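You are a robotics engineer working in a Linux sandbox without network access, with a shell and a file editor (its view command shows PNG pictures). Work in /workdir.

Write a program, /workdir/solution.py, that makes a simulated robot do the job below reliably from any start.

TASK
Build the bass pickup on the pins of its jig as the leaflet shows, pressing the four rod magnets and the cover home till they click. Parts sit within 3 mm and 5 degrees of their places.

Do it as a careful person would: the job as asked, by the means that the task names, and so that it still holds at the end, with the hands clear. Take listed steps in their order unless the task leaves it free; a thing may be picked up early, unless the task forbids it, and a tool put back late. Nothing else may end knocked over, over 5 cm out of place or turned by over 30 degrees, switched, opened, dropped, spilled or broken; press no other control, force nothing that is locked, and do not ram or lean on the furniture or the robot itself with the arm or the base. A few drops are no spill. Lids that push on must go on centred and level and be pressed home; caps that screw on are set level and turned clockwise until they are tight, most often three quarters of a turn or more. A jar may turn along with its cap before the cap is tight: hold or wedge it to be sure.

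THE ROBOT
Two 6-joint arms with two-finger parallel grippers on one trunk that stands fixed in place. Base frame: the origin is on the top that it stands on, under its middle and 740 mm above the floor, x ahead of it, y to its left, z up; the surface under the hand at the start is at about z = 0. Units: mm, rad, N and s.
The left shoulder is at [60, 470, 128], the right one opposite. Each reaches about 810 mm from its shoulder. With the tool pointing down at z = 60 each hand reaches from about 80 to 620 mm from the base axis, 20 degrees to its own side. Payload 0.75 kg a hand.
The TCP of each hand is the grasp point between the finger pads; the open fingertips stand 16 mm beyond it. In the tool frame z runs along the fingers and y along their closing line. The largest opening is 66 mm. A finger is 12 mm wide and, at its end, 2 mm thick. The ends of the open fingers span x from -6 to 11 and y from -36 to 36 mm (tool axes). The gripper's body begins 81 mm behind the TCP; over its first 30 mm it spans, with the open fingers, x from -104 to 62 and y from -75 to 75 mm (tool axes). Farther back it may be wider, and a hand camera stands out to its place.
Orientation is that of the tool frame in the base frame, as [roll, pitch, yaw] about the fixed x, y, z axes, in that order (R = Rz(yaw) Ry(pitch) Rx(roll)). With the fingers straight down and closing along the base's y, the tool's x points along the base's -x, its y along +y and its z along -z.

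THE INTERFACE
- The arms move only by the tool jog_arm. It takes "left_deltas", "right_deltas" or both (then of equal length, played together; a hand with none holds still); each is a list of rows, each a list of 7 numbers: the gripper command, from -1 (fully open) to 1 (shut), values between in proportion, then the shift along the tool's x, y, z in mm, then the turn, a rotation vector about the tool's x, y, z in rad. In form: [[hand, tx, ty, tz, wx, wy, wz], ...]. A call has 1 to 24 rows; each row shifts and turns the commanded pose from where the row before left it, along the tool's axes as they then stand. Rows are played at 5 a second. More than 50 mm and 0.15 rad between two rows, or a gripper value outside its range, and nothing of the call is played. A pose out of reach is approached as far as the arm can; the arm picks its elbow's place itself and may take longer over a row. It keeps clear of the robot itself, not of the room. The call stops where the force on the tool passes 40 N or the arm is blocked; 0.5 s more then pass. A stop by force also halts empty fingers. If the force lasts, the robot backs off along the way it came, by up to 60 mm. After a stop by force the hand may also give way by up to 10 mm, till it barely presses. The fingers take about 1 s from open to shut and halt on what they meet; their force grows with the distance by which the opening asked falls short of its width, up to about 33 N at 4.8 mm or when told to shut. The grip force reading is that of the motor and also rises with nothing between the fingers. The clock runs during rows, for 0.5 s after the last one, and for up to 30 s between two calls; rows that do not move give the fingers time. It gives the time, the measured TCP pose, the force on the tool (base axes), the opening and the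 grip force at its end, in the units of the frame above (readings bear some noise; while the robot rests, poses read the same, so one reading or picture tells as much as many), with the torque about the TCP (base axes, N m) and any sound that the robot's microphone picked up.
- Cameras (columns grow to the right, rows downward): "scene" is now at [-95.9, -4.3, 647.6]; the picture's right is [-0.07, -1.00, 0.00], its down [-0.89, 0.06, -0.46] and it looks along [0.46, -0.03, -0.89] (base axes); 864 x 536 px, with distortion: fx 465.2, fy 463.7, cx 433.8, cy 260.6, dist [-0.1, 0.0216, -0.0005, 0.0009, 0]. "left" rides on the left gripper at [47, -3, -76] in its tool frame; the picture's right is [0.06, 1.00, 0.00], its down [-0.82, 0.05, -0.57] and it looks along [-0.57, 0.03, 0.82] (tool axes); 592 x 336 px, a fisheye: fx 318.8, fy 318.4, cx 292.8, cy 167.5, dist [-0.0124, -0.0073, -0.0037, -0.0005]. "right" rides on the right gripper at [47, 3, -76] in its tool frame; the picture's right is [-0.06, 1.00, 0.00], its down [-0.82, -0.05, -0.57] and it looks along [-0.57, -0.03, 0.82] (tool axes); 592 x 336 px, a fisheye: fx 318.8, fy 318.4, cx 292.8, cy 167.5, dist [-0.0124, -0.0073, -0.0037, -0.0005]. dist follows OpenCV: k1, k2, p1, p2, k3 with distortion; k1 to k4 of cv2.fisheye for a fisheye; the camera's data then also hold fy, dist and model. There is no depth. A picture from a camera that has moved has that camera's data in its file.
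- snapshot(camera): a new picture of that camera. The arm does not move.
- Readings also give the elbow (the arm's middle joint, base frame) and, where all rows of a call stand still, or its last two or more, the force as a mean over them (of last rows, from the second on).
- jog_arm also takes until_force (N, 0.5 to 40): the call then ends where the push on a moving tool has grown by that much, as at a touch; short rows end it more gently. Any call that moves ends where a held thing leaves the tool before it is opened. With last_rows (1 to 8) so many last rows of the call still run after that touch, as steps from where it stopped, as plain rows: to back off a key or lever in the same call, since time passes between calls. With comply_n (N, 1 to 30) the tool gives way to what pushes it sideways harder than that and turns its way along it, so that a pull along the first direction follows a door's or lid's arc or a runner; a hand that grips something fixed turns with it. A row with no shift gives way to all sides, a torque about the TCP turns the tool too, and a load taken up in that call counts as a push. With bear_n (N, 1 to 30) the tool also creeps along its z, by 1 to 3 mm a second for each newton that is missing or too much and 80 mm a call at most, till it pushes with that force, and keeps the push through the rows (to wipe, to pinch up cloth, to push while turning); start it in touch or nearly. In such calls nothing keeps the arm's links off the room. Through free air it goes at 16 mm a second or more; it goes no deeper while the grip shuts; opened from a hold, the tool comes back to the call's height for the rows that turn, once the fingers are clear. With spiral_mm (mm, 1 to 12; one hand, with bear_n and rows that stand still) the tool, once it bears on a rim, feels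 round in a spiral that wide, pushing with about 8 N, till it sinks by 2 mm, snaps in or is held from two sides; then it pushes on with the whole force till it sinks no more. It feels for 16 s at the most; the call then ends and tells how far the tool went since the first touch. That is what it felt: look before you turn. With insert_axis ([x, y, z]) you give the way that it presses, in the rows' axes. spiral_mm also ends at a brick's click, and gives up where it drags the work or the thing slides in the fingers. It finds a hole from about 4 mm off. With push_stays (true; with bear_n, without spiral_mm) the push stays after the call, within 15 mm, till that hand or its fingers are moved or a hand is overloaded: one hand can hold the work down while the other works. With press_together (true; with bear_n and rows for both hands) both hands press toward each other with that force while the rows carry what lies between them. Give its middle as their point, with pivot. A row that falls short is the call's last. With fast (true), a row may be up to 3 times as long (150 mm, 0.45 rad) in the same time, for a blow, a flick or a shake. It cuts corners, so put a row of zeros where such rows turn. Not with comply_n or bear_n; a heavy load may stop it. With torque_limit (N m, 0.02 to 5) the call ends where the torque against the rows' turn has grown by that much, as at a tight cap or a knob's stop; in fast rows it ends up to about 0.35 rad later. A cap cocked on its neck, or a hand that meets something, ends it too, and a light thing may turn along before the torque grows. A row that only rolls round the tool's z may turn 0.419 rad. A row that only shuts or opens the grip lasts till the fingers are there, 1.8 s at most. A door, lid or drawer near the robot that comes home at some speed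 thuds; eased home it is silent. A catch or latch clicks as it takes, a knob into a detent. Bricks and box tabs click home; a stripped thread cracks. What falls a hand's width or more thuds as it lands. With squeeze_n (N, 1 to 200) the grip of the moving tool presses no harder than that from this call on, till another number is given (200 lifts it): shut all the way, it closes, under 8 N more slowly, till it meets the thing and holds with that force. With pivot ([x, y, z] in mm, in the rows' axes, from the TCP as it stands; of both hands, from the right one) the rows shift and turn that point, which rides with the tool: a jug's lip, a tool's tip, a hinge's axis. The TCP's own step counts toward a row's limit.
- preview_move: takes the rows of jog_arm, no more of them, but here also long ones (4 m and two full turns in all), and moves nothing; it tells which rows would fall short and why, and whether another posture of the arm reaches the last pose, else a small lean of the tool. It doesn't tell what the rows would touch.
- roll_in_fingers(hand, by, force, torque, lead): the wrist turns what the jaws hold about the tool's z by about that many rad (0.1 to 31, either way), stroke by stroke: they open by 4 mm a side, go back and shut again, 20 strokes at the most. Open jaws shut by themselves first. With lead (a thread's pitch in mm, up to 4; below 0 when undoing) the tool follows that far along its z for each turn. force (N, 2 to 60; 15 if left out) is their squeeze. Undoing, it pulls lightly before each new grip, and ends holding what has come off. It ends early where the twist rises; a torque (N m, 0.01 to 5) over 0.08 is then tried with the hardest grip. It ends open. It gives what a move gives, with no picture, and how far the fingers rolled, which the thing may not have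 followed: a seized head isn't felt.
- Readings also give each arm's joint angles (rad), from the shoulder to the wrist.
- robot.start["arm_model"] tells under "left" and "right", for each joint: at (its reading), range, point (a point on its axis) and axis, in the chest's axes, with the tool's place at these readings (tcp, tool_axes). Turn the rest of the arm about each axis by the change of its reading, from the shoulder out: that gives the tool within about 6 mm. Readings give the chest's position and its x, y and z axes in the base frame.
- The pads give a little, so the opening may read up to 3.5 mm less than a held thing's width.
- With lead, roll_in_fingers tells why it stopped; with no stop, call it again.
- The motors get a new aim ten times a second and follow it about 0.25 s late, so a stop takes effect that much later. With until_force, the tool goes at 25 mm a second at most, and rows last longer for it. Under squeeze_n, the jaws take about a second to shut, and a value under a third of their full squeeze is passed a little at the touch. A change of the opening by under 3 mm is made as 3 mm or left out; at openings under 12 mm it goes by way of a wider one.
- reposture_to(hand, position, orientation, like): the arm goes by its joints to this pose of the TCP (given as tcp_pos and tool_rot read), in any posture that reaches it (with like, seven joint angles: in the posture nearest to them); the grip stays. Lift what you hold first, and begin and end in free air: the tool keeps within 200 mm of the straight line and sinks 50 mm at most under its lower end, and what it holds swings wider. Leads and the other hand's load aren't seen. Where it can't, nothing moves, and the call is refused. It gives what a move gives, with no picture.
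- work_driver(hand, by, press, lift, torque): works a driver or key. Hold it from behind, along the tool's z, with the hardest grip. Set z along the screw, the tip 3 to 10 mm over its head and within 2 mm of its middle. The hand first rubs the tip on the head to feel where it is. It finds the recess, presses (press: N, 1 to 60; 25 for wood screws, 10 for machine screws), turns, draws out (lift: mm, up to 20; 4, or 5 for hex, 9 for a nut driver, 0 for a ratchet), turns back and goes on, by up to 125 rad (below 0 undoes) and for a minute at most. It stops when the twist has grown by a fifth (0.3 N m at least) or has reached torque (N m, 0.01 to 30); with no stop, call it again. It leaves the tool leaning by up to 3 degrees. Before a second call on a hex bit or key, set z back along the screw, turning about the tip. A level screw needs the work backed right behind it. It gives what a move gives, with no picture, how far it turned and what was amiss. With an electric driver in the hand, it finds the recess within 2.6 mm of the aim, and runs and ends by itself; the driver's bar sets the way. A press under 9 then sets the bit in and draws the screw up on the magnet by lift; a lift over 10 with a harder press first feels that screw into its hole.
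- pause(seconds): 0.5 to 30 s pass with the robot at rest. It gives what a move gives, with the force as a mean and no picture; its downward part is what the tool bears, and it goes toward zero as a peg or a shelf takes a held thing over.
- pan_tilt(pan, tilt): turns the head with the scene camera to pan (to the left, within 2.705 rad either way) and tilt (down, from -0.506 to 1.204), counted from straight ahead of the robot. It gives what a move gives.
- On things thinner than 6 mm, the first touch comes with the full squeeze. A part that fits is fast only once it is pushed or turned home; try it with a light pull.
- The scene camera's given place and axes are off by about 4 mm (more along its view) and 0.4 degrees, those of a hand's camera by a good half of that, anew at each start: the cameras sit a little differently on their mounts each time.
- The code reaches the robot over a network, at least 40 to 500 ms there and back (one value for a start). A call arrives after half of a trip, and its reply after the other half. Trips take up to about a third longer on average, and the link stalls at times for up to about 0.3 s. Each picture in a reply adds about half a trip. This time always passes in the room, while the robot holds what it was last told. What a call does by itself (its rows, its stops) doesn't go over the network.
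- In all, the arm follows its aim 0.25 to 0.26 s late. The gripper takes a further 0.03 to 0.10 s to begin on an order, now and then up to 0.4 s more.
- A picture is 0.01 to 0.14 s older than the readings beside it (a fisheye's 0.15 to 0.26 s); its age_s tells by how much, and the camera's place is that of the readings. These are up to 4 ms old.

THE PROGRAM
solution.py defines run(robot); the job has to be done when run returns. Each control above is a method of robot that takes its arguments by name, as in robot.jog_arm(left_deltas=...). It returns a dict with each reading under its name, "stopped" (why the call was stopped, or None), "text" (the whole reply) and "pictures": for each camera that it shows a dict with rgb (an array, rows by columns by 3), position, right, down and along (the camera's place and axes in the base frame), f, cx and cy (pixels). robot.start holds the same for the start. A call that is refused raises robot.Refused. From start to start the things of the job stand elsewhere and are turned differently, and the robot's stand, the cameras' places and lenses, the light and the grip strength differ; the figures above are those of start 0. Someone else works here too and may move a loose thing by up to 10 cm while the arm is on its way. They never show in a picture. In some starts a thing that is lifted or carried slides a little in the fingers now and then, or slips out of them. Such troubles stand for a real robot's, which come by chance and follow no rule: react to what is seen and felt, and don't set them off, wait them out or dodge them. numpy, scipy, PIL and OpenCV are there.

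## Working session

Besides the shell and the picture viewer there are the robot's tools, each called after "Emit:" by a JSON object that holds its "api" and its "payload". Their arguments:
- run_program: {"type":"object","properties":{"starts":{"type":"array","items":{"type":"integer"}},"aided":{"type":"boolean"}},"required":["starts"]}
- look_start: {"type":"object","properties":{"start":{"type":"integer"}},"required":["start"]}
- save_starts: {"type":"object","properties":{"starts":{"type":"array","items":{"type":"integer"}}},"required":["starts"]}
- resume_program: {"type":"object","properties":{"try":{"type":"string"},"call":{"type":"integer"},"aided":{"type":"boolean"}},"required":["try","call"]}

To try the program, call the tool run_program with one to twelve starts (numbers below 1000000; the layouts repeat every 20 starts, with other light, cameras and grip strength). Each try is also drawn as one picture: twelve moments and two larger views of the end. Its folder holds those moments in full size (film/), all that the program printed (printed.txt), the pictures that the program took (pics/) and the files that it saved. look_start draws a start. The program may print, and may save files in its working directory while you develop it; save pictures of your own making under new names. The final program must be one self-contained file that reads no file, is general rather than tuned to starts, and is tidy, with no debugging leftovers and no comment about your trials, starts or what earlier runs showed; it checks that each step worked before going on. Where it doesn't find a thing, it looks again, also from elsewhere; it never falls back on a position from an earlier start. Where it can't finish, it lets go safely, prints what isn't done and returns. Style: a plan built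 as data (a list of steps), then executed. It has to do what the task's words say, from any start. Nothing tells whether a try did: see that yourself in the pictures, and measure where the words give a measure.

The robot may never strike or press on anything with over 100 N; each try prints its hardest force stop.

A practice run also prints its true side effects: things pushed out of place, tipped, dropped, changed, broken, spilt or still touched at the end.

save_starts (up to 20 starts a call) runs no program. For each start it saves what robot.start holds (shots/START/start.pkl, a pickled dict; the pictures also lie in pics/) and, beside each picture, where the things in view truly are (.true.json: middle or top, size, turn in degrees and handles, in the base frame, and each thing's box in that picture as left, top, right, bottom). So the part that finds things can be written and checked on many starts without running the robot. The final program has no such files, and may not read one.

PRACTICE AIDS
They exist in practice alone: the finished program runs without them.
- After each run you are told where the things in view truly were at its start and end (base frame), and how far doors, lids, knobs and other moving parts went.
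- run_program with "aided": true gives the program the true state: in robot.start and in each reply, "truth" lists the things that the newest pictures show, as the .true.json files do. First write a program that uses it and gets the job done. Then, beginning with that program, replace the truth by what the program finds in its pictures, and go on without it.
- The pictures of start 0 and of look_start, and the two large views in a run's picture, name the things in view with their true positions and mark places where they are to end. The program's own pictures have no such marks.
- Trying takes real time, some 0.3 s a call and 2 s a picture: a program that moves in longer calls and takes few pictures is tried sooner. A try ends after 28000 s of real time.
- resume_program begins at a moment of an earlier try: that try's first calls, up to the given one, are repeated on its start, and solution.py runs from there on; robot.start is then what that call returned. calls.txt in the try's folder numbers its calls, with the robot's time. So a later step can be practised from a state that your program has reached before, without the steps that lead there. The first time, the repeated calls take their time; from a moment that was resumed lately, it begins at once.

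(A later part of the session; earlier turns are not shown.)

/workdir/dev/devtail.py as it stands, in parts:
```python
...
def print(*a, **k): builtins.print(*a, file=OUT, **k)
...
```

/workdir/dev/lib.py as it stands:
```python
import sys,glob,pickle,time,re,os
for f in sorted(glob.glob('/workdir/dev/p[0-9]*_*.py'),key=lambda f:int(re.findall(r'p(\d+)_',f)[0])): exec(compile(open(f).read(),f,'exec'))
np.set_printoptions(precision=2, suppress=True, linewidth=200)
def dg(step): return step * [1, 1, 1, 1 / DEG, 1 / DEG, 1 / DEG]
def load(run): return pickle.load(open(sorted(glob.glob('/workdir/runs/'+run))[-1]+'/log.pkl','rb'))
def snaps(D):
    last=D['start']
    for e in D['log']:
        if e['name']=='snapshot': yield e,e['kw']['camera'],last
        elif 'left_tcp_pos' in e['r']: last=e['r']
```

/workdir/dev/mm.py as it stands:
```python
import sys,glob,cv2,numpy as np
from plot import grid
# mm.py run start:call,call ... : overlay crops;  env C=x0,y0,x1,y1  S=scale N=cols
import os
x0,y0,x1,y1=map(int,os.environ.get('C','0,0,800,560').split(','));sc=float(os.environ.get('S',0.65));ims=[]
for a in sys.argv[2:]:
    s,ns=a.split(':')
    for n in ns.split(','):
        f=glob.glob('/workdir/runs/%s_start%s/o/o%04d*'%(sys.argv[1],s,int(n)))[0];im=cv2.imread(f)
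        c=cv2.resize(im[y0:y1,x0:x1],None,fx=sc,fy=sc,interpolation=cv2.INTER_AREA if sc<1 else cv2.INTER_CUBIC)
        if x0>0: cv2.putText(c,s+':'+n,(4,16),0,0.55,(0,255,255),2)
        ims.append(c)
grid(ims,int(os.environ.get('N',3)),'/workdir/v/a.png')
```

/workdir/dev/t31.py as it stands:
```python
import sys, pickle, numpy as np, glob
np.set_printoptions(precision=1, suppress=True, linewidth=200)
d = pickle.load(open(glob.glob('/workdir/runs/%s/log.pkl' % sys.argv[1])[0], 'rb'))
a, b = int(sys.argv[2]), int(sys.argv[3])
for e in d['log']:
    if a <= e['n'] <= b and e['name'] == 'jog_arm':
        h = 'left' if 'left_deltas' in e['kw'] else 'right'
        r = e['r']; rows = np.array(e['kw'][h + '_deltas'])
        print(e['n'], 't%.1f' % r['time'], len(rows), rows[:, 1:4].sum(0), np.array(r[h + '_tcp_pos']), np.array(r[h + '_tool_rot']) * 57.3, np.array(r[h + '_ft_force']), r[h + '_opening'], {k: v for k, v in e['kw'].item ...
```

Emit:
{"api": "run_program", "payload": {"starts": [108,109,110,111,112,113,114,115,116,117,119,121], "aided": true}}

```text
start 108: the program ran to its end; ended at 839 s after 610 calls; force stops 0; side effects: none; picture: runs/032_start108/film.png
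truly, at the start (base frame, mm): long bobbin plate middle [157.0, 194.0, 17.0], turned -93.0 degrees; copper coil middle [397.0, -377.0, 6.0], turned -30.0 degrees; short bobbin plate middle [237.0, 189.0, 17.0], turned -93.0 degrees; rod magnet middle [183.0, -226.0, 5.0], turned -86.0 degrees; rod magnet middle [186.0, 69.0, 5.0], turned 148.0 degrees; rod magnet middle [61.0, -303.0, 5.0], turned -145.0 degrees; rod magnet middle [195.0, -327.0, 5.0], turned -127.0 degrees; oval pickup cover middle [330.0, -190.0, 8.0], turned -98.0 degrees; ribbed parts board middle [197.0, 191.0, 8.0], turned -93.0 degrees; magnet rack middle [250.0, -240.0, 7.0], turned -90.0 degrees; leaflet middle [587.0, 49.0, 133.0], turned -82.0 degrees
truly, at the end (base frame, mm): long bobbin plate middle [320.0, -20.0, 31.0], turned -90.0 degrees; short bobbin plate middle [320.0, -20.0, 44.0], turned 91.0 degrees; rod magnet middle [320.0, -10.0, 40.0], turned -56.0 degrees; rod magnet middle [320.0, -29.0, 40.0], turned -89.0 degrees; rod magnet middle [320.0, -48.0, 40.0], turned -89.0 degrees; rod magnet middle [320.0, 9.0, 40.0], turned -30.0 degrees; oval pickup cover middle [320.0, -20.0, 40.0], turned -90.0 degrees; magnet rack middle [250.0, -240.0, 7.0], turned -90.0 degrees; ribbed parts board middle [197.0, 191.0, 8.0], turned -93.0 degrees

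start 109: the program ran to its end; ended at 1377 s after 829 calls; force stops 0; side effects: none; picture: runs/032_start109/film.png
truly, at the start (base frame, mm): long bobbin plate middle [274.0, 154.0, 17.0], turned -105.0 degrees; copper coil middle [273.0, -164.0, 6.0], turned 142.0 degrees; short bobbin plate middle [352.0, 133.0, 17.0], turned -105.0 degrees; rod magnet middle [480.0, -53.0, 5.0], turned -84.0 degrees; rod magnet middle [259.0, -13.0, 5.0], turned -91.0 degrees; rod magnet middle [446.0, -94.0, 5.0], turned 138.0 degrees; rod magnet middle [181.0, -77.0, 5.0], turned -89.0 degrees; oval pickup cover middle [439.0, -235.0, 8.0], turned -122.0 degrees; ribbed parts board middle [313.0, 143.0, 8.0], turned -105.0 degrees; magnet rack middle [300.0, -290.0, 7.0], turned -90.0 degrees; leaflet middle [625.0, -143.0, 133.0], turned -89.0 degrees
truly, at the end (base frame, mm): long bobbin plate middle [370.0, -70.0, 31.0], turned 90.0 degrees; copper coil middle [273.0, -164.0, 6.0], turned 142.0 degrees; short bobbin plate middle [352.0, 133.0, 17.0], turned -105.0 degrees; rod magnet middle [370.0, -41.0, 40.0], turned -46.0 degrees; rod magnet middle [197.0, -182.0, 5.0], turned 91.0 degrees; rod magnet middle [437.0, 84.0, 5.0], turned 150.0 degrees; rod magnet middle [181.0, -77.0, 5.0], turned -89.0 degrees; oval pickup cover middle [439.0, -235.0, 8.0], turned -122.0 degrees; magnet rack middle [300.0, -290.0, 7.0], turned -90.0 degrees; ribbed parts board middle [313.0, 143.0, 8.0], turned -105.0 degrees; short tone bar middle [250.0, 810.0, 7.0], turned 0.0 degrees

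start 110: the program ran to its end; ended at 643 s after 507 calls; force stops 0; side effects: none; picture: runs/032_start110/film.png
truly, at the start (base frame, mm): long bobbin plate middle [165.0, 255.0, 17.0], turned -53.0 degrees; copper coil middle [151.0, 64.0, 6.0], turned -46.0 degrees; short bobbin plate middle [229.0, 303.0, 17.0], turned -53.0 degrees; rod magnet middle [371.0, -154.0, 5.0], turned -16.0 degrees; rod magnet middle [104.0, -276.0, 5.0], turned -172.0 degrees; rod magnet middle [163.0, -84.0, 5.0], turned 40.0 degrees; rod magnet middle [277.0, -311.0, 5.0], turned 29.0 degrees; oval pickup cover middle [286.0, -128.0, 8.0], turned 91.0 degrees; leaflet middle [529.0, 111.0, 133.0], turned -91.0 degrees; magnet rack middle [200.0, -190.0, 7.0], turned -90.0 degrees; ribbed parts board middle [197.0, 279.0, 8.0], turned -53.0 degrees
truly, at the end (base frame, mm): long bobbin plate middle [270.0, 30.0, 31.0], turned -90.0 degrees; copper coil middle [271.0, 31.0, 38.0], turned -89.0 degrees; short bobbin plate middle [270.0, 30.0, 44.0], turned -89.0 degrees; rod magnet middle [270.0, 21.0, 40.0], turned -75.0 degrees; rod magnet middle [270.0, 2.0, 40.0], turned -74.0 degrees; rod magnet middle [270.0, 40.0, 40.0], turned -73.0 degrees; rod magnet middle [270.0, 59.0, 40.0], turned -13.0 degrees; oval pickup cover middle [270.0, 30.0, 40.0], turned 90.0 degrees; ribbed parts board middle [197.0, 279.0, 8.0], turned -53.0 degrees; magnet rack middle [200.0, -190.0, 7.0], turned -90.0 degrees

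start 111: the program ran to its end; ended at 796 s after 499 calls; force stops 0; side effects: none; picture: runs/032_start111/film.png
truly, at the start (base frame, mm): long bobbin plate middle [240.0, 242.0, 17.0], turned -98.0 degrees; copper coil middle [174.0, -3.0, 6.0], turned 81.0 degrees; short bobbin plate middle [319.0, 230.0, 17.0], turned -98.0 degrees; rod magnet middle [429.0, 68.0, 5.0], turned 132.0 degrees; rod magnet middle [58.0, -100.0, 5.0], turned -123.0 degrees; rod magnet middle [307.0, 100.0, 5.0], turned 85.0 degrees; rod magnet middle [382.0, -319.0, 5.0], turned -22.0 degrees; oval pickup cover middle [166.0, -298.0, 8.0], turned 89.0 degrees; ribbed parts board middle [279.0, 236.0, 8.0], turned -98.0 degrees; magnet rack middle [250.0, -240.0, 7.0], turned -90.0 degrees; leaflet middle [595.0, -6.0, 133.0], turned -93.0 degrees
truly, at the end (base frame, mm): long bobbin plate middle [320.0, -20.0, 31.0], turned 90.0 degrees; short bobbin plate middle [320.0, -20.0, 44.0], turned 90.0 degrees; rod magnet middle [320.0, -10.0, 40.0], turned -64.0 degrees; rod magnet middle [320.0, -29.0, 40.0], turned -64.0 degrees; rod magnet middle [320.0, -48.0, 40.0], turned -60.0 degrees; rod magnet middle [320.0, 9.0, 40.0], turned -29.0 degrees; oval pickup cover middle [320.0, -20.0, 40.0], turned 90.0 degrees; ribbed parts board middle [279.0, 236.0, 8.0], turned -98.0 degrees; magnet rack middle [250.0, -240.0, 7.0], turned -90.0 degrees

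start 112: the program ran to its end; ended at 802 s after 583 calls; force stops 0; side effects: none; picture: runs/032_start112/film.png
truly, at the start (base frame, mm): long bobbin plate middle [131.0, 275.0, 17.0], turned -75.0 degrees; copper coil middle [140.0, 20.0, 6.0], turned 6.0 degrees; short bobbin plate middle [208.0, 296.0, 17.0], turned -75.0 degrees; rod magnet middle [263.0, -108.0, 5.0], turned 130.0 degrees; rod magnet middle [158.0, -281.0, 5.0], turned -72.0 degrees; rod magnet middle [60.0, -151.0, 5.0], turned -172.0 degrees; rod magnet middle [277.0, -163.0, 5.0], turned -21.0 degrees; oval pickup cover middle [332.0, -78.0, 8.0], turned 51.0 degrees; leaflet middle [515.0, -15.0, 133.0], turned -83.0 degrees; magnet rack middle [239.0, -224.0, 7.0], turned -96.0 degrees; ribbed parts board middle [170.0, 285.0, 8.0], turned -75.0 degrees
truly, at the end (base frame, mm): long bobbin plate middle [270.0, 30.0, 31.0], turned -90.0 degrees; copper coil middle [270.0, 31.0, 38.0], turned -90.0 degrees; short bobbin plate middle [271.0, 31.0, 44.0], turned -89.0 degrees; rod magnet middle [270.0, 59.0, 40.0], turned 60.0 degrees; rod magnet middle [270.0, 40.0, 40.0], turned -35.0 degrees; rod magnet middle [270.0, 21.0, 40.0], turned -48.0 degrees; rod magnet middle [270.0, 2.0, 40.0], turned -15.0 degrees; oval pickup cover middle [270.0, 30.0, 40.0], turned 90.0 degrees; ribbed parts board middle [170.0, 285.0, 8.0], turned -75.0 degrees; magnet rack middle [238.0, -224.0, 7.0], turned -95.0 degrees

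start 113: the program ran to its end; ended at 992 s after 745 calls; force stops 0; side effects: none; picture: runs/032_start113/film.png
truly, at the start (base frame, mm): long bobbin plate middle [245.0, 147.0, 17.0], turned -51.0 degrees; copper coil middle [225.0, -92.0, 6.0], turned 161.0 degrees; short bobbin plate middle [307.0, 197.0, 17.0], turned -51.0 degrees; rod magnet middle [450.0, -84.0, 5.0], turned -12.0 degrees; rod magnet middle [311.0, -51.0, 5.0], turned -79.0 degrees; rod magnet middle [386.0, -249.0, 5.0], turned 107.0 degrees; rod magnet middle [223.0, -163.0, 5.0], turned 116.0 degrees; oval pickup cover middle [490.0, -443.0, 8.0], turned 133.0 degrees; ribbed parts board middle [276.0, 172.0, 8.0], turned -51.0 degrees; magnet rack middle [300.0, -290.0, 7.0], turned -90.0 degrees; leaflet middle [598.0, -82.0, 133.0], turned -86.0 degrees
truly, at the end (base frame, mm): long bobbin plate middle [370.0, -70.0, 31.0], turned 90.0 degrees; short bobbin plate middle [371.0, -70.0, 44.0], turned 90.0 degrees; rod magnet middle [370.0, -41.0, 40.0], turned -114.0 degrees; rod magnet middle [370.0, -98.0, 40.0], turned 45.0 degrees; rod magnet middle [370.0, -60.0, 40.0], turned -74.0 degrees; rod magnet middle [370.0, -79.0, 40.0], turned -132.0 degrees; oval pickup cover middle [370.0, -70.0, 40.0], turned -90.0 degrees; magnet rack middle [300.0, -290.0, 7.0], turned -90.0 degrees; ribbed parts board middle [276.0, 172.0, 8.0], turned -51.0 degrees; short tone bar middle [250.0, 810.0, 7.0], turned 0.0 degrees

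start 114: the program ran to its end; ended at 958 s after 651 calls; force stops 0; side effects: none; picture: runs/032_start114/film.png
truly, at the start (base frame, mm): long bobbin plate middle [182.0, 223.0, 17.0], turned -98.0 degrees; copper coil middle [65.0, -196.0, 6.0], turned 112.0 degrees; short bobbin plate middle [262.0, 212.0, 17.0], turned -98.0 degrees; rod magnet middle [201.0, -357.0, 5.0], turned 115.0 degrees; rod magnet middle [381.0, -175.0, 5.0], turned -9.0 degrees; rod magnet middle [244.0, -127.0, 5.0], turned -151.0 degrees; rod magnet middle [177.0, -153.0, 5.0], turned -47.0 degrees; oval pickup cover middle [435.0, -226.0, 8.0], turned 81.0 degrees; ribbed parts board middle [222.0, 217.0, 8.0], turned -98.0 degrees; magnet rack middle [250.0, -240.0, 7.0], turned -90.0 degrees; leaflet middle [592.0, 63.0, 133.0], turned -90.0 degrees
truly, at the end (base frame, mm): long bobbin plate middle [320.0, -20.0, 31.0], turned -90.0 degrees; short bobbin plate middle [320.0, -19.0, 44.0], turned -90.0 degrees; rod magnet middle [320.0, -48.0, 40.0], turned -106.0 degrees; rod magnet middle [320.0, -10.0, 40.0], turned -58.0 degrees; rod magnet middle [320.0, 9.0, 40.0], turned -61.0 degrees; rod magnet middle [320.0, -29.0, 40.0], turned -30.0 degrees; oval pickup cover middle [320.0, -20.0, 40.0], turned -90.0 degrees; magnet rack middle [250.0, -240.0, 7.0], turned -90.0 degrees; ribbed parts board middle [222.0, 217.0, 8.0], turned -98.0 degrees

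start 115: the program ran to its end; ended at 695 s after 541 calls; force stops 0; side effects: none; picture: runs/032_start115/film.png
truly, at the start (base frame, mm): long bobbin plate middle [139.0, 235.0, 17.0], turned -117.0 degrees; copper coil middle [195.0, 28.0, 6.0], turned -80.0 degrees; short bobbin plate middle [210.0, 199.0, 17.0], turned -117.0 degrees; rod magnet middle [50.0, -285.0, 5.0], turned 67.0 degrees; rod magnet middle [133.0, -18.0, 5.0], turned -120.0 degrees; rod magnet middle [123.0, -138.0, 5.0], turned -92.0 degrees; rod magnet middle [363.0, -301.0, 5.0], turned -170.0 degrees; oval pickup cover middle [361.0, -407.0, 8.0], turned 72.0 degrees; leaflet middle [510.0, 37.0, 133.0], turned -102.0 degrees; ribbed parts board middle [175.0, 217.0, 8.0], turned -117.0 degrees; magnet rack middle [200.0, -240.0, 7.0], turned -90.0 degrees
truly, at the end (base frame, mm): long bobbin plate middle [270.0, -20.0, 31.0], turned 90.0 degrees; copper coil middle [270.0, -20.0, 38.0], turned -90.0 degrees; short bobbin plate middle [270.0, -20.0, 44.0], turned -90.0 degrees; rod magnet middle [270.0, -48.0, 40.0], turned -89.0 degrees; rod magnet middle [270.0, -29.0, 40.0], turned -60.0 degrees; rod magnet middle [270.0, 9.0, 40.0], turned -58.0 degrees; rod magnet middle [270.0, -10.0, 40.0], turned -30.0 degrees; oval pickup cover middle [270.0, -20.0, 40.0], turned 90.0 degrees; magnet rack middle [200.0, -240.0, 7.0], turned -90.0 degrees; ribbed parts board middle [175.0, 217.0, 8.0], turned -117.0 degrees

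start 116: the program ran to its end; ended at 838 s after 578 calls; force stops 0; side effects: none; picture: runs/032_start116/film.png
truly, at the start (base frame, mm): long bobbin plate middle [283.0, 166.0, 17.0], turned -89.0 degrees; copper coil middle [434.0, -21.0, 6.0], turned 82.0 degrees; short bobbin plate middle [363.0, 168.0, 17.0], turned -89.0 degrees; rod magnet middle [206.0, 10.0, 5.0], turned -81.0 degrees; rod magnet middle [62.0, -282.0, 5.0], turned -157.0 degrees; rod magnet middle [157.0, -93.0, 5.0], turned -96.0 degrees; rod magnet middle [147.0, -42.0, 5.0], turned -3.0 degrees; oval pickup cover middle [442.0, -341.0, 8.0], turned 166.0 degrees; ribbed parts board middle [323.0, 167.0, 8.0], turned -89.0 degrees; magnet rack middle [250.0, -240.0, 7.0], turned -90.0 degrees; leaflet middle [606.0, 47.0, 133.0], turned -85.0 degrees
truly, at the end (base frame, mm): long bobbin plate middle [320.0, -20.0, 31.0], turned 90.0 degrees; short bobbin plate middle [320.0, -20.0, 44.0], turned -90.0 degrees; rod magnet middle [320.0, -10.0, 40.0], turned -58.0 degrees; rod magnet middle [320.0, -48.0, 40.0], turned -102.0 degrees; rod magnet middle [320.0, 9.0, 40.0], turned -64.0 degrees; rod magnet middle [320.0, -29.0, 40.0], turned -33.0 degrees; oval pickup cover middle [320.0, -20.0, 40.0], turned -90.0 degrees; magnet rack middle [250.0, -240.0, 7.0], turned -90.0 degrees; ribbed parts board middle [323.0, 167.0, 8.0], turned -89.0 degrees

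start 117: the program ran to its end; ended at 493 s after 303 calls; force stops 0; side effects: none; picture: runs/032_start117/film.png
truly, at the start (base frame, mm): long bobbin plate middle [206.0, 162.0, 17.0], turned -99.0 degrees; copper coil middle [490.0, -34.0, 6.0], turned -74.0 degrees; short bobbin plate middle [285.0, 150.0, 17.0], turned -99.0 degrees; rod magnet middle [297.0, -39.0, 5.0], turned -153.0 degrees; rod magnet middle [255.0, -174.0, 13.0], turned -53.0 degrees; rod magnet middle [466.0, -145.0, 5.0], turned 36.0 degrees; rod magnet middle [387.0, -92.0, 5.0], turned 89.0 degrees; oval pickup cover middle [252.0, -339.0, 8.0], turned 38.0 degrees; magnet rack middle [270.0, -151.0, 7.0], turned -60.0 degrees; ribbed parts board middle [246.0, 156.0, 8.0], turned -99.0 degrees; leaflet middle [642.0, 106.0, 133.0], turned -88.0 degrees
truly, at the end (base frame, mm): long bobbin plate middle [370.0, 30.0, 31.0], turned -90.0 degrees; copper coil middle [490.0, -34.0, 6.0], turned -74.0 degrees; short bobbin plate middle [285.0, 150.0, 17.0], turned -99.0 degrees; rod magnet middle [370.0, 21.0, 40.0], turned -74.0 degrees; rod magnet middle [261.0, -176.0, 13.0], turned -15.0 degrees; rod magnet middle [370.0, 59.0, 40.0], turned -102.0 degrees; rod magnet middle [370.0, 40.0, 40.0], turned -75.0 degrees; oval pickup cover middle [252.0, -339.0, 8.0], turned 38.0 degrees; ribbed parts board middle [246.0, 156.0, 8.0], turned -99.0 degrees; magnet rack middle [274.0, -153.0, 7.0], turned -60.0 degrees

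start 119: the program ran to its end; ended at 582 s after 342 calls; force stops 0; side effects: none; picture: runs/032_start119/film.png
truly, at the start (base frame, mm): long bobbin plate middle [155.0, 149.0, 17.0], turned -113.0 degrees; copper coil middle [201.0, -137.0, 6.0], turned 30.0 degrees; short bobbin plate middle [229.0, 119.0, 17.0], turned -113.0 degrees; rod magnet middle [329.0, -257.0, 5.0], turned 50.0 degrees; rod magnet middle [188.0, -326.0, 5.0], turned -76.0 degrees; rod magnet middle [454.0, -224.0, 5.0], turned 148.0 degrees; rod magnet middle [399.0, -255.0, 5.0], turned -41.0 degrees; oval pickup cover middle [399.0, -151.0, 8.0], turned -103.0 degrees; ribbed parts board middle [192.0, 134.0, 8.0], turned -113.0 degrees; magnet rack middle [250.0, -290.0, 7.0], turned -90.0 degrees; leaflet middle [604.0, -115.0, 133.0], turned -94.0 degrees
truly, at the end (base frame, mm): long bobbin plate middle [320.0, -70.0, 31.0], turned -90.0 degrees; copper coil middle [201.0, -137.0, 6.0], turned 30.0 degrees; short bobbin plate middle [229.0, 119.0, 17.0], turned -113.0 degrees; rod magnet middle [320.0, -41.0, 40.0], turned -91.0 degrees; rod magnet middle [188.0, -326.0, 5.0], turned -76.0 degrees; rod magnet middle [454.0, -224.0, 5.0], turned 148.0 degrees; rod magnet middle [399.0, -255.0, 5.0], turned -41.0 degrees; oval pickup cover middle [399.0, -151.0, 8.0], turned -103.0 degrees; magnet rack middle [250.0, -290.0, 7.0], turned -90.0 degrees; short tone bar middle [200.0, 810.0, 7.0], turned 0.0 degrees; ribbed parts board middle [192.0, 134.0, 8.0], turned -113.0 degrees

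start 121: the program ran to its end; ended at 1038 s after 703 calls; force stops 0; side effects: none; picture: runs/032_start121/film.png
truly, at the start (base frame, mm): long bobbin plate middle [273.0, 143.0, 17.0], turned -57.0 degrees; copper coil middle [546.0, -268.0, 6.0], turned -32.0 degrees; short bobbin plate middle [340.0, 187.0, 17.0], turned -57.0 degrees; rod magnet middle [357.0, 25.0, 5.0], turned -97.0 degrees; rod magnet middle [283.0, -261.0, 5.0], turned 67.0 degrees; rod magnet middle [206.0, 17.0, 5.0], turned 113.0 degrees; rod magnet middle [399.0, -90.0, 5.0], turned 164.0 degrees; oval pickup cover middle [98.0, -78.0, 8.0], turned 55.0 degrees; ribbed parts board middle [307.0, 165.0, 8.0], turned -57.0 degrees; leaflet middle [539.0, 32.0, 133.0], turned -86.0 degrees; magnet rack middle [200.0, -290.0, 7.0], turned -90.0 degrees
truly, at the end (base frame, mm): long bobbin plate middle [270.0, -70.0, 31.0], turned 90.0 degrees; short bobbin plate middle [270.0, -70.0, 44.0], turned 89.0 degrees; rod magnet middle [270.0, -80.0, 40.0], turned -75.0 degrees; rod magnet middle [270.0, -42.0, 40.0], turned -78.0 degrees; rod magnet middle [270.0, -99.0, 40.0], turned -75.0 degrees; rod magnet middle [270.0, -61.0, 40.0], turned -16.0 degrees; oval pickup cover middle [270.0, -70.0, 40.0], turned 91.0 degrees; magnet rack middle [200.0, -290.0, 7.0], turned -90.0 degrees; ribbed parts board middle [307.0, 165.0, 8.0], turned -57.0 degrees
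```

```bash
cd /workdir/runs; cat > ../dev/tr.sh <<'E'
#!/bin/bash
# troubles and odd events of a batch
for d in /workdir/runs/$1_start*; do echo "== ${d##*start}"; grep -v '^ \|^cal\|^done\|^#[0-9]* S' $d/out.txt | sed 's/ pressed into the long plate//g; s/ onto the magnets//; s/ round the magnets//' | cut -c1-150 | uniq -c | sed 's/^ *1 //; s/^ *//'; grep "pop\|leant\|thud\|blocked\|c False\|^  l \|left the\|force" $d/out.txt | grep '^ ' | sed 's/  */ /g' | cut -c1-130 | head -${2:-8}; done
E
chmod +x ../dev/tr.sh; ../dev/tr.sh 032
```

```text
== 108
 l #401 m0.59 slid [-2.2 0.1 -0.3 -8.5]
== 109
magnet 2: the magnet does not go into its seat
magnet 2: the fingers did not get round the magnet
magnet 2: the magnet is not where it was
magnet 2: the magnet does not go into its seat
2 magnet 2: the fingers did not get round the magnet
2 magnet 2: the magnet is not where it was
stopped: gave up after 12 attempts (the magnet is not where it was); not done: magnet 2, magnet 3, magnet 4, coil, short plate, cover pressed on
 l #451 m0.69 slid [ 0.8 0. -2.4 -0.8]
== 110
coil: the coil is not where it was
== 111
 l #420 m0.83 slid [-0.2 0. 2.3 0.1]
== 112
== 113
magnet 2: the magnet does not go into its seat
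magnet 2: the magnet is not where it was
== 114
magnet 2: the magnet is not where it was
 l #210 m0.45 slid [1.4 0.4 1.9 5.4]
 l #230 m0.45 slid [ 0.1 -0.1 3.2 9. ]
== 115
magnet 2: the magnet is not where it was
 l #460 m0.89 slid [ 0. -0. 1.6 0.1]
== 116
 l #431 m0.83 slid [ 0.4 -0.1 3.3 -1. ]
 l #491 m0.85 slid [-0.1 0. 1.5 0.4]
== 117
magnet 4: the magnet is not where it was
11 magnet 4: neither hand can get at the magnet
stopped: gave up after 12 attempts (neither hand can get at the magnet); not done: magnet 4, coil, short plate, cover pressed on
== 119
12 magnet 2: the fingers have no room at the magnet
stopped: gave up after 12 attempts (the fingers have no room at the magnet); not done: magnet 2, magnet 3, magnet 4, coil, short plate, cover pressed 
 l #117 m0.70 slid [-0.7 -0.1 1.4 0. ]
== 121
3 cover pressed on: the left arm did not arrive: there is no free way
 l #67 m0.84 slid [-0.6 0. 2.5 0.6]
 l #332 m0.54 slid [1.3 0.1 2. 5.6]
 #608 {'heard': 'pop, snap'}
```

```bash
cd /workdir/runs; sed -n '/^done: magnet 1/,$p' 032_start109/out.txt | cut -c1-130 | sed 's/  */ /g' | head -48; echo; sed -n '/^done: magnet 1/,$p' 032_start119/out.txt | cut -c1-130 | sed 's/  */ /g' | head -10; echo;  sed -n '/^done: magnet 3/,$p' 032_start117/out.txt | cut -c1-130 | sed 's/  */ /g' | head -12
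```

```text
done: magnet 1 pressed into the long plate
#193 SEAT magnet right h52 l-35 r0.0 a-4 g14 e0 cost 1.4 at [452. -90. 5.]
 s #195 magnet m0.58 [-2.3 -1.2 -0. -3.8]
 s #197 magnet m0.62 [-0.2 0.1 0.2 -0.3]
 t True 11 [-2.7 -0.4 -1.3 -0.4 -0.2 -0.1] F[-8.2 -8.3 7.3]
 s #209 magnet m0.65 [-0.2 -0.3 0.5 -0.1]
 g 8.1 [ 5.8 -0. 14.5]
 a #217 [-1. 1.1 32.1 0.4 -0.4 -0. ] m0.68 slid [-0.1 0. -0.1 -0.1] jig m0.74 [-1.1 -1.3 1.3]
 a #220 [ 0.5 -0.2 9.4 -0.2 -0.3 -0.3] m0.67 slid [ 0. 0. -0. -0.1] jig m0.70 [-1. -1.5 1.3]
 t True 27 [-0.8 1.1 1.4 0.1 0.3 -0.4] F[1.9 2.7 6.1]
 a #248 [-0.8 0.8 1.2 0.2 0.3 -0.4] m0.59 slid [ 0. 0. -0. 0.] jig m0.66 [-0.8 -1.5 1.5]
 p 9 F[-0.5 -0.8 11.5]
 a #250 [-1.4 1.1 0.9 0.6 0.9 -0.3] m0.62 slid [ 0. -0. -0. -0.] jig m0.68 [-1. -1.8 1.4]
 p 12 F[-1.9 -2.6 14.2]
 a #252 [-1.5 1.1 0.8 1. 1.3 -0.3] m0.59 slid [ 0. -0. -0. -0.] jig m0.67 [-1.1 -1.7 1.5]
 p 15 F[-5.3 -6. 17.6]
 a #254 [-2. 1.1 0.7 1.3 1.5 -0.1] m0.58 slid [ 0. -0. -0. -0.] jig m0.58 [-1.1 -1.8 1.6]
 t False 3 [-0.2 0. -2.9 -0.2 -0.4 0.4]
 t False 3 [ 0.6 0.7 -5.8 -2.8 -2.9 0.1]
 a #261 [-1.4 1.5 0.9 -1.5 -1.2 0.2] m0.62 slid [ 0. 0. -0. 0.] jig m0.58 [-0.7 -1.7 1.5]
 a #264 [ 1. -0.1 9.8 -0.2 -0. -0.2] m0.66 slid [ 0. 0. -0. -0.] jig m0.67 [-0.9 -1.6 1.7]
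 t True 12 [-0.4 0.5 0.9 0.3 0.7 0.2] F[-4.6 -3.9 6.9]
 a #277 [-0.8 0.6 1.1 0.3 0.7 0.1] m0.59 slid [ 0. -0. -0. 0.] jig m0.66 [-1. -1.9 1.5]
 p 9 F[-6.7 -6.4 11.3]
 a #279 [-1.9 1.2 0.8 0.6 1.2 0.2] m0.61 slid [-0. -0. -0. -0.] jig m0.64 [-0.9 -1.7 1.7]
 p 12 F[-6.9 -9.4 14.3]
 a #281 [-1.9 1.3 0.8 0.8 1.3 0.4] m0.61 slid [ 0. 0. -0. -0.] jig m0.64 [-1. -1.7 1.8]
 p 15 F[ -8.8 -12.6 17.4]
 a #283 [-2. 1.3 0.9 1. 1.5 0.6] m0.59 slid [ 0. 0. 0. -0.1] jig m0.64 [-1. -1.6 1.8]
 t False 3 [-0.1 0.1 -2.9 -0.5 -0.4 0.1]
 t False 3 [ 0.1 0.4 -5.8 -2.3 -1.9 -0.1]
 a #290 [-2. 1.6 1.1 -1.3 -0.4 0.5] m0.62 slid [ 0. 0. -0. -0.] jig m0.63 [-0.9 -1.6 1.8]
 a #293 [ 1. 0.1 10.3 -0. -0.1 -0.1] m0.68 slid [-0. -0. -0. -0.1] jig m0.69 [-1. -1.7 1.8]
 t True 15 [-0.6 0.5 1.1 -0.2 0.1 0.1] F[-3.9 -3.1 6.8]
 a #309 [-0.7 0.6 1. -0.2 0. 0.1] m0.59 slid [ 0. -0. 0. -0.] jig m0.65 [-1. -1.8 1.9]
 p 9 F[-4.5 -4.7 11.2]
 a #311 [-1.8 1.3 0.9 0.2 0.5 0.2] m0.62 slid [ 0. -0. -0. -0.] jig m0.67 [-0.8 -1.9 1.8]
 p 12 F[-6.4 -7.4 14.2]
 a #313 [-2.2 1.3 0.8 0.4 0.7 0.4] m0.64 slid [-0. -0. -0. -0.] jig m0.64 [-0.9 -1.8 1.9]
 p 15 F[ -8. -10.9 17.5]
 a #315 [-2.3 1.3 0.7 0.7 1. 0.7] m0.58 slid [ 0. 0. -0. -0.] jig m0.62 [-1. -1.7 2. ]
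 t False 3 [-0.1 0.2 -3. -0.5 -0.4 -0. ]
 t False 3 [ 0.7 0.4 -5.6 -2.7 -2.3 -0.2]
 a #322 [-1.5 1.4 1.2 -2. -1.3 0.5] m0.59 slid [-0. 0. -0. 0.] jig m0.63 [-0.8 -1.6 1.9]
 a #325 [ 0.4 0.5 10. 0.2 -0.1 -0.1] m0.67 slid [-0. 0. -0. -0.1] jig m0.68 [-1.1 -1.6 1.8]
 t True 11 [-0.6 0.4 0.9 0.4 0.4 0. ] F[-5.6 -3.5 5.4]
 a #337 [-1. 0.4 1. 0.3 0.4 0. ] m0.64 slid [ 0. -0. 0. 0.] jig m0.67 [-1.1 -1.9 1.7]
 p 9 F[-7. -6.8 11. ]

done: magnet 1 pressed into the long plate
#147 SEAT magnet right h52 l-45 r0.0 a-4 g14 e0 cost 1.8 at [ 396. -258. 5.]
 s #149 magnet m0.67 [-5.9 -2.4 -0.4 -4.1]
magnet 2 pressed into the long plate: the fingers have no room at the magnet
#164 SEAT magnet right h52 l-45 r0.0 a-4 g14 e0 cost 1.8 at [ 396. -258. 5.]
 s #166 magnet m0.61 [-5.6 -1.8 -0.4 -3.6]
magnet 2 pressed into the long plate: the fingers have no room at the magnet
#181 SEAT magnet right h52 l-45 r0.0 a-4 g14 e0 cost 1.8 at [ 396. -258. 5.]
 s #183 magnet m0.61 [-5.8 -2.1 -0.4 -3.5]
magnet 2 pressed into the long plate: the fingers have no room at the magnet

done: magnet 3 pressed into the long plate
#250 SEAT magnet right h75 l-40 r0.0 a-4 g4 e0 cost 2.2 at [ 260. -174. 13.]
 s #252 magnet m0.77 [-0.8 0.2 -0. -0.6]
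 s #252 magnet m0.82 [ 0.8 -0.5 -0.2 0.4]
 s #254 magnet m0.73 [-0.1 -0.2 0.4 -0. ]
 t True 20 [-1. -1.2 0.5 0.4 0.5 -0.4] F[-4. -5.9 9.1]
 s #275 magnet m0.19 [0. 0. 0. 0.]
magnet 4 pressed into the long plate: the magnet is not where it was
magnet 4 pressed into the long plate: neither hand can get at the magnet
magnet 4 pressed into the long plate: neither hand can get at the magnet
magnet 4 pressed into the long plate: neither hand can get at the magnet
magnet 4 pressed into the long plate: neither hand can get at the magnet
```

```bash
cd /workdir/dev; C=150,50,650,500 S=0.8 N=3 python3 mm.py 032 117:252,254,275 109:220,248,264; python3 t31.py 032_start109 246 263 | cut -c1-170
```

```text
246 t405.6 3 [3.1 2.2 0.5] [372.3 -72.7  48.6] [178.8 -55.7  92.1] [-6.9 -4.2  4. ] 8.1 {}  
247 t407.1 3 [-7.2 -4.   0.9] [372.5 -72.4  48.5] [178.  -56.4  92.5] [2.7 3.5 6.5] 8.1 {}  
249 t411.9 16 [0. 0. 0.] [372.7 -72.   48.1] [177.3 -56.9  93.1] [-0.4 -0.5 12.6] 8.1 {'bear_n': 9}  
251 t416.6 16 [0. 0. 0.] [372.8 -71.8  48. ] [176.6 -57.2  93.8] [-2.8 -2.5 14.6] 8.1 {'bear_n': 12}  
253 t421.4 16 [0. 0. 0.] [372.8 -71.3  47.9] [176.  -57.4  94.5] [-5.2 -5.5 18.9] 8.1 {'bear_n': 15}  
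255 t423.5 2 [-1.1 -1.3  0.5] [372.8 -71.2  47.9] [175.7 -57.5  94.7] [-4.8 -7.6 19.7] 8.1 {}  
256 t424.8 2 [ 7.8  5.3 -2.2] [372.9 -71.1  48. ] [176.9 -56.9  94. ] [-12.2 -12.   16.4] 8.1 {}  
257 t426.0 2 [-1.9 -2.3 -1.5] [372.9 -71.1  48. ] [176.5 -57.   94.4] [-3.1 -3.6 15.2] 8.1 {}  
258 t427.3 2 [ 1.   0.5 -0.4] [372.9 -71.1  48. ] [176.6 -57.   94.2] [-3.9 -4.8 14.1] 8.1 {}  
259 t428.5 2 [10.9  6.1 -4.9] [373.1 -71.   48.2] [178.8 -56.   92.6] [-9.2 -5.3  6.4] 8.1 {}  
260 t429.8 2 [16.6  1.2 -9.5] [373.3 -71.9  48.4] [-178.4  -54.5   90.2] [-2.6  0.7 -3. ] 8.1 {}  
262 t431.8 2 [ 7.5 -5.3 -9.7] [372.1 -75.4  61.3] [179.3 -55.4  91.5] [ 7.   5.7 -4.1] 8.1 {}  
263 t433.1 2 [-12.7  -2.   13.9] [371.5 -74.   57.2] [179.3 -55.7  91.8] [-5.4 -3.4  2.4] 8.1 {}  
```

View /workdir/v/a.png

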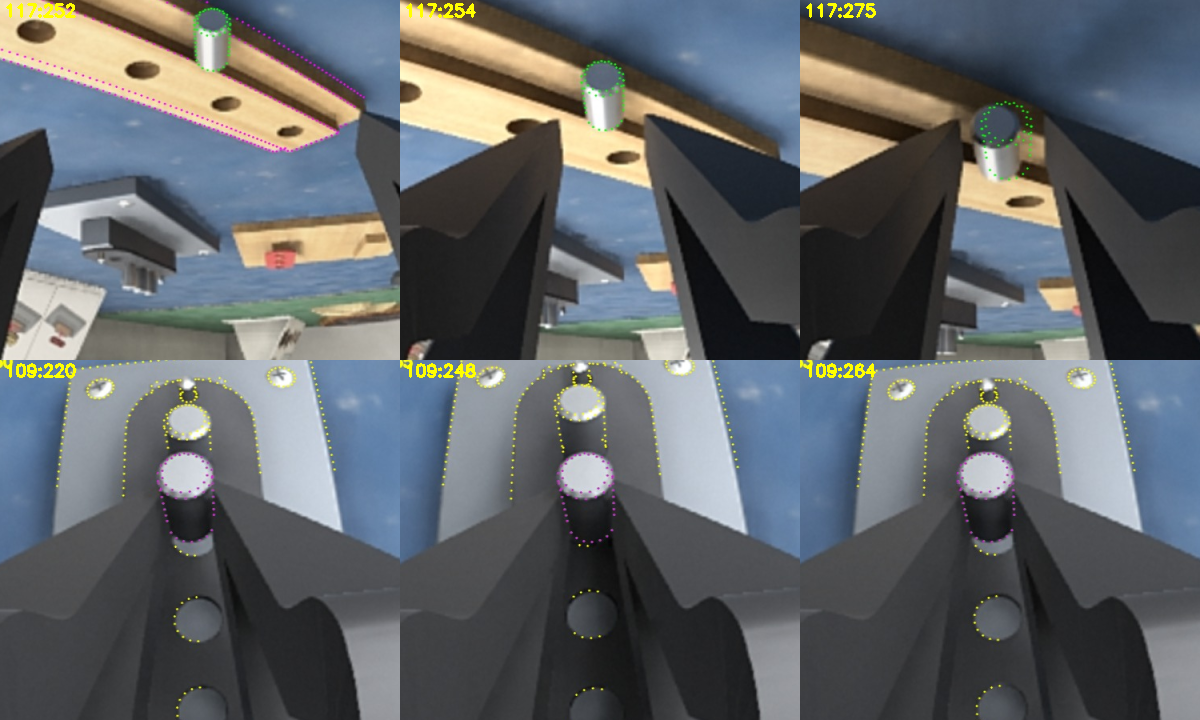

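```bash
cd /workdir/dev; python3 - <<'E'
from lib import *
for run, ns in (('032_start109', (249, 253)), ('030_start105', (515, 536))):
    D = load(run)
    for e in D['log']:
        if e['n'] in ns: print(e['n'], [l for l in e['r']['text'].split('\n') if not re.match(r'(left_|right_(j|e|o|g|w|to)|chest|head|time|right joints)', l)])
E
python3 t31.py 030_start107 600 612 | cut -c1-170;  python3 t31.py 030_start100 515 526 | cut -c1-170
```

```text
249 ['right_tcp_pos: [372.7, -72.0, 48.1]', 'right_ft_force: [-0.4, -0.5, 12.6]', 'right_mean force: [-0.51, -0.78, 11.49]']
253 ['right_tcp_pos: [372.8, -71.3, 47.9]', 'right_ft_force: [-5.2, -5.5, 18.9]', 'right_mean force: [-5.32, -6.05, 17.65]']
515 ['right_tcp_pos: [215.8, 34.5, 56.4]', 'right_ft_force: [6.7, -5.1, 10.1]', 'right_mean force: [3.84, -0.36, 10.35]', 'the right tool went since the first touch: [-2.6, -1.9, 0.1]', 'heard: pop, pop']
536 ['right_tcp_pos: [218.9, 36.8, 60.2]', 'right_ft_force: [-1.0, -2.4, 3.2]', 'right_mean force: [2.1, 5.03, 12.1]', 'the right tool went since the first touch: [0.2, 1.4, -4.4]', 'heard: snap', 'stopped in row 2 (right hand): it sank and bears again, or is held from two sides; the commanded pose is now the measured one']
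600 t776.1 3 [-1.1 -0.7  2.4] [265.2  36.   56.6] [174.9   1.4 -90.2] [ -5.  -12.6  -1.1] 31.0 {}  
601 t777.3 3 [ 3.3  1.1 -3.9] [265.2  36.   56.4] [174.9   1.4 -90.2] [ 4.4 10.   4.2] 31.0 {}  
602 t794.6 2 [0. 0. 0.] [265.6  35.   54.1] [175.5   2.6 -89.6] [-2.1 -7.2  5.4] 31.0 {'spiral_mm': 2.0, 'bear_n': 25}  
604 t796.0 2 [0. 0. 0.] [265.5  35.1  54.1] [175.5   2.6 -89.3] [-2.3 -7.8  5.2] 31.0 {}  
605 t799.7 16 [0. 0. 0.] [265.8  35.3  52.4] [175.9   3.2 -90.2] [-0.6 -8.5 32.2] 31.0 {'bear_n': 30} snap 
606 t800.7 2 [0. 0. 0.] [265.8  35.3  52.3] [175.9   3.2 -90.2] [-1.1 -8.6 32.1] 31.0 {}  
607 t802.6 6 [0. 0. 0.] [263.5  35.7  30.3] [175.5   2.4 -90.4] [ 1.4  1.2 14.4] 41.8 {}  
608 t804.4 6 [ -6.3  -1.1 -37.7] [263.9  38.4  40.4] [175.4   2.5 -90. ] [-1.5 -2.4 -3.3] 42.0 {}  
609 t805.7 4 [ -2.2   3.2 -35.7] [263.   37.2  69.8] [175.1   1.9 -89.5] [-0.3 -0.1 -4. ] 66.0 {}  
611 t807.0 2 [ 2.9 -0.3 15. ] [263.1  37.6  68.4] [175.2   2.1 -89.5] [3.3 8.8 0.8] 66.0 {}  
612 t808.8 6 [0. 0. 0.] [263.1  37.5  68.4] [175.2   2.1 -89.5] [2.9 5.9 1. ] 66.0 {}  
515 t668.9 3 [-0.8  2.6 -2.4] [369.2 -67.8  53.7] [-179.2  -19.9  -90.3] [  8.1 -11.8   8.2] 31.0 {}  
516 t685.6 2 [0. 0. 0.] [369.2 -68.7  53.1] [-178.7  -21.5  -90.9] [ 1.2 -0.7 13.1] 31.0 {'spiral_mm': 2.0, 'bear_n': 25}  
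518 t687.0 2 [0. 0. 0.] [369.1 -68.6  53.1] [-178.7  -21.5  -91.2] [ 1.2 -1.3 14.2] 31.0 {}  
519 t690.8 16 [0. 0. 0.] [368.6 -68.2  51.7] [-178.1  -22.5  -90.8] [-5.5 11.4 34. ] 31.0 {'bear_n': 30} snap 
520 t691.8 2 [0. 0. 0.] [368.6 -68.2  51.7] [-178.1  -22.5  -90.8] [-6.  12.6 33. ] 31.0 {}  
521 t694.0 6 [0. 0. 0.] [368.8 -68.   51.8] [-178.   -22.5  -90.8] [ 2.9 -4.5  0.2] 42.2 {}  
522 t695.3 4 [  4.1  -1.9 -23.6] [366.1 -62.1  28.6] [-177.8  -23.9  -90.3] [  9.6 -16.1   3.4] 41.9 {}  
523 t696.7 4 [  6.2  -0.8 -39.4] [365.9 -47.7  51.7] [-178.3  -22.4  -90.7] [  7.3 -11.1  -2.4] 66.0 {}  
525 t698.0 2 [-3.9  1.8 11.8] [365.4 -47.6  50.6] [-178.4  -22.5  -90.6] [-0.2 -0.9 -1.6] 66.0 {}  
526 t699.8 6 [0. 0. 0.] [365.4 -47.7  50.8] [-178.4  -22.5  -90.7] [ 3.9 -6.3  0.5] 66.0 {}  
```

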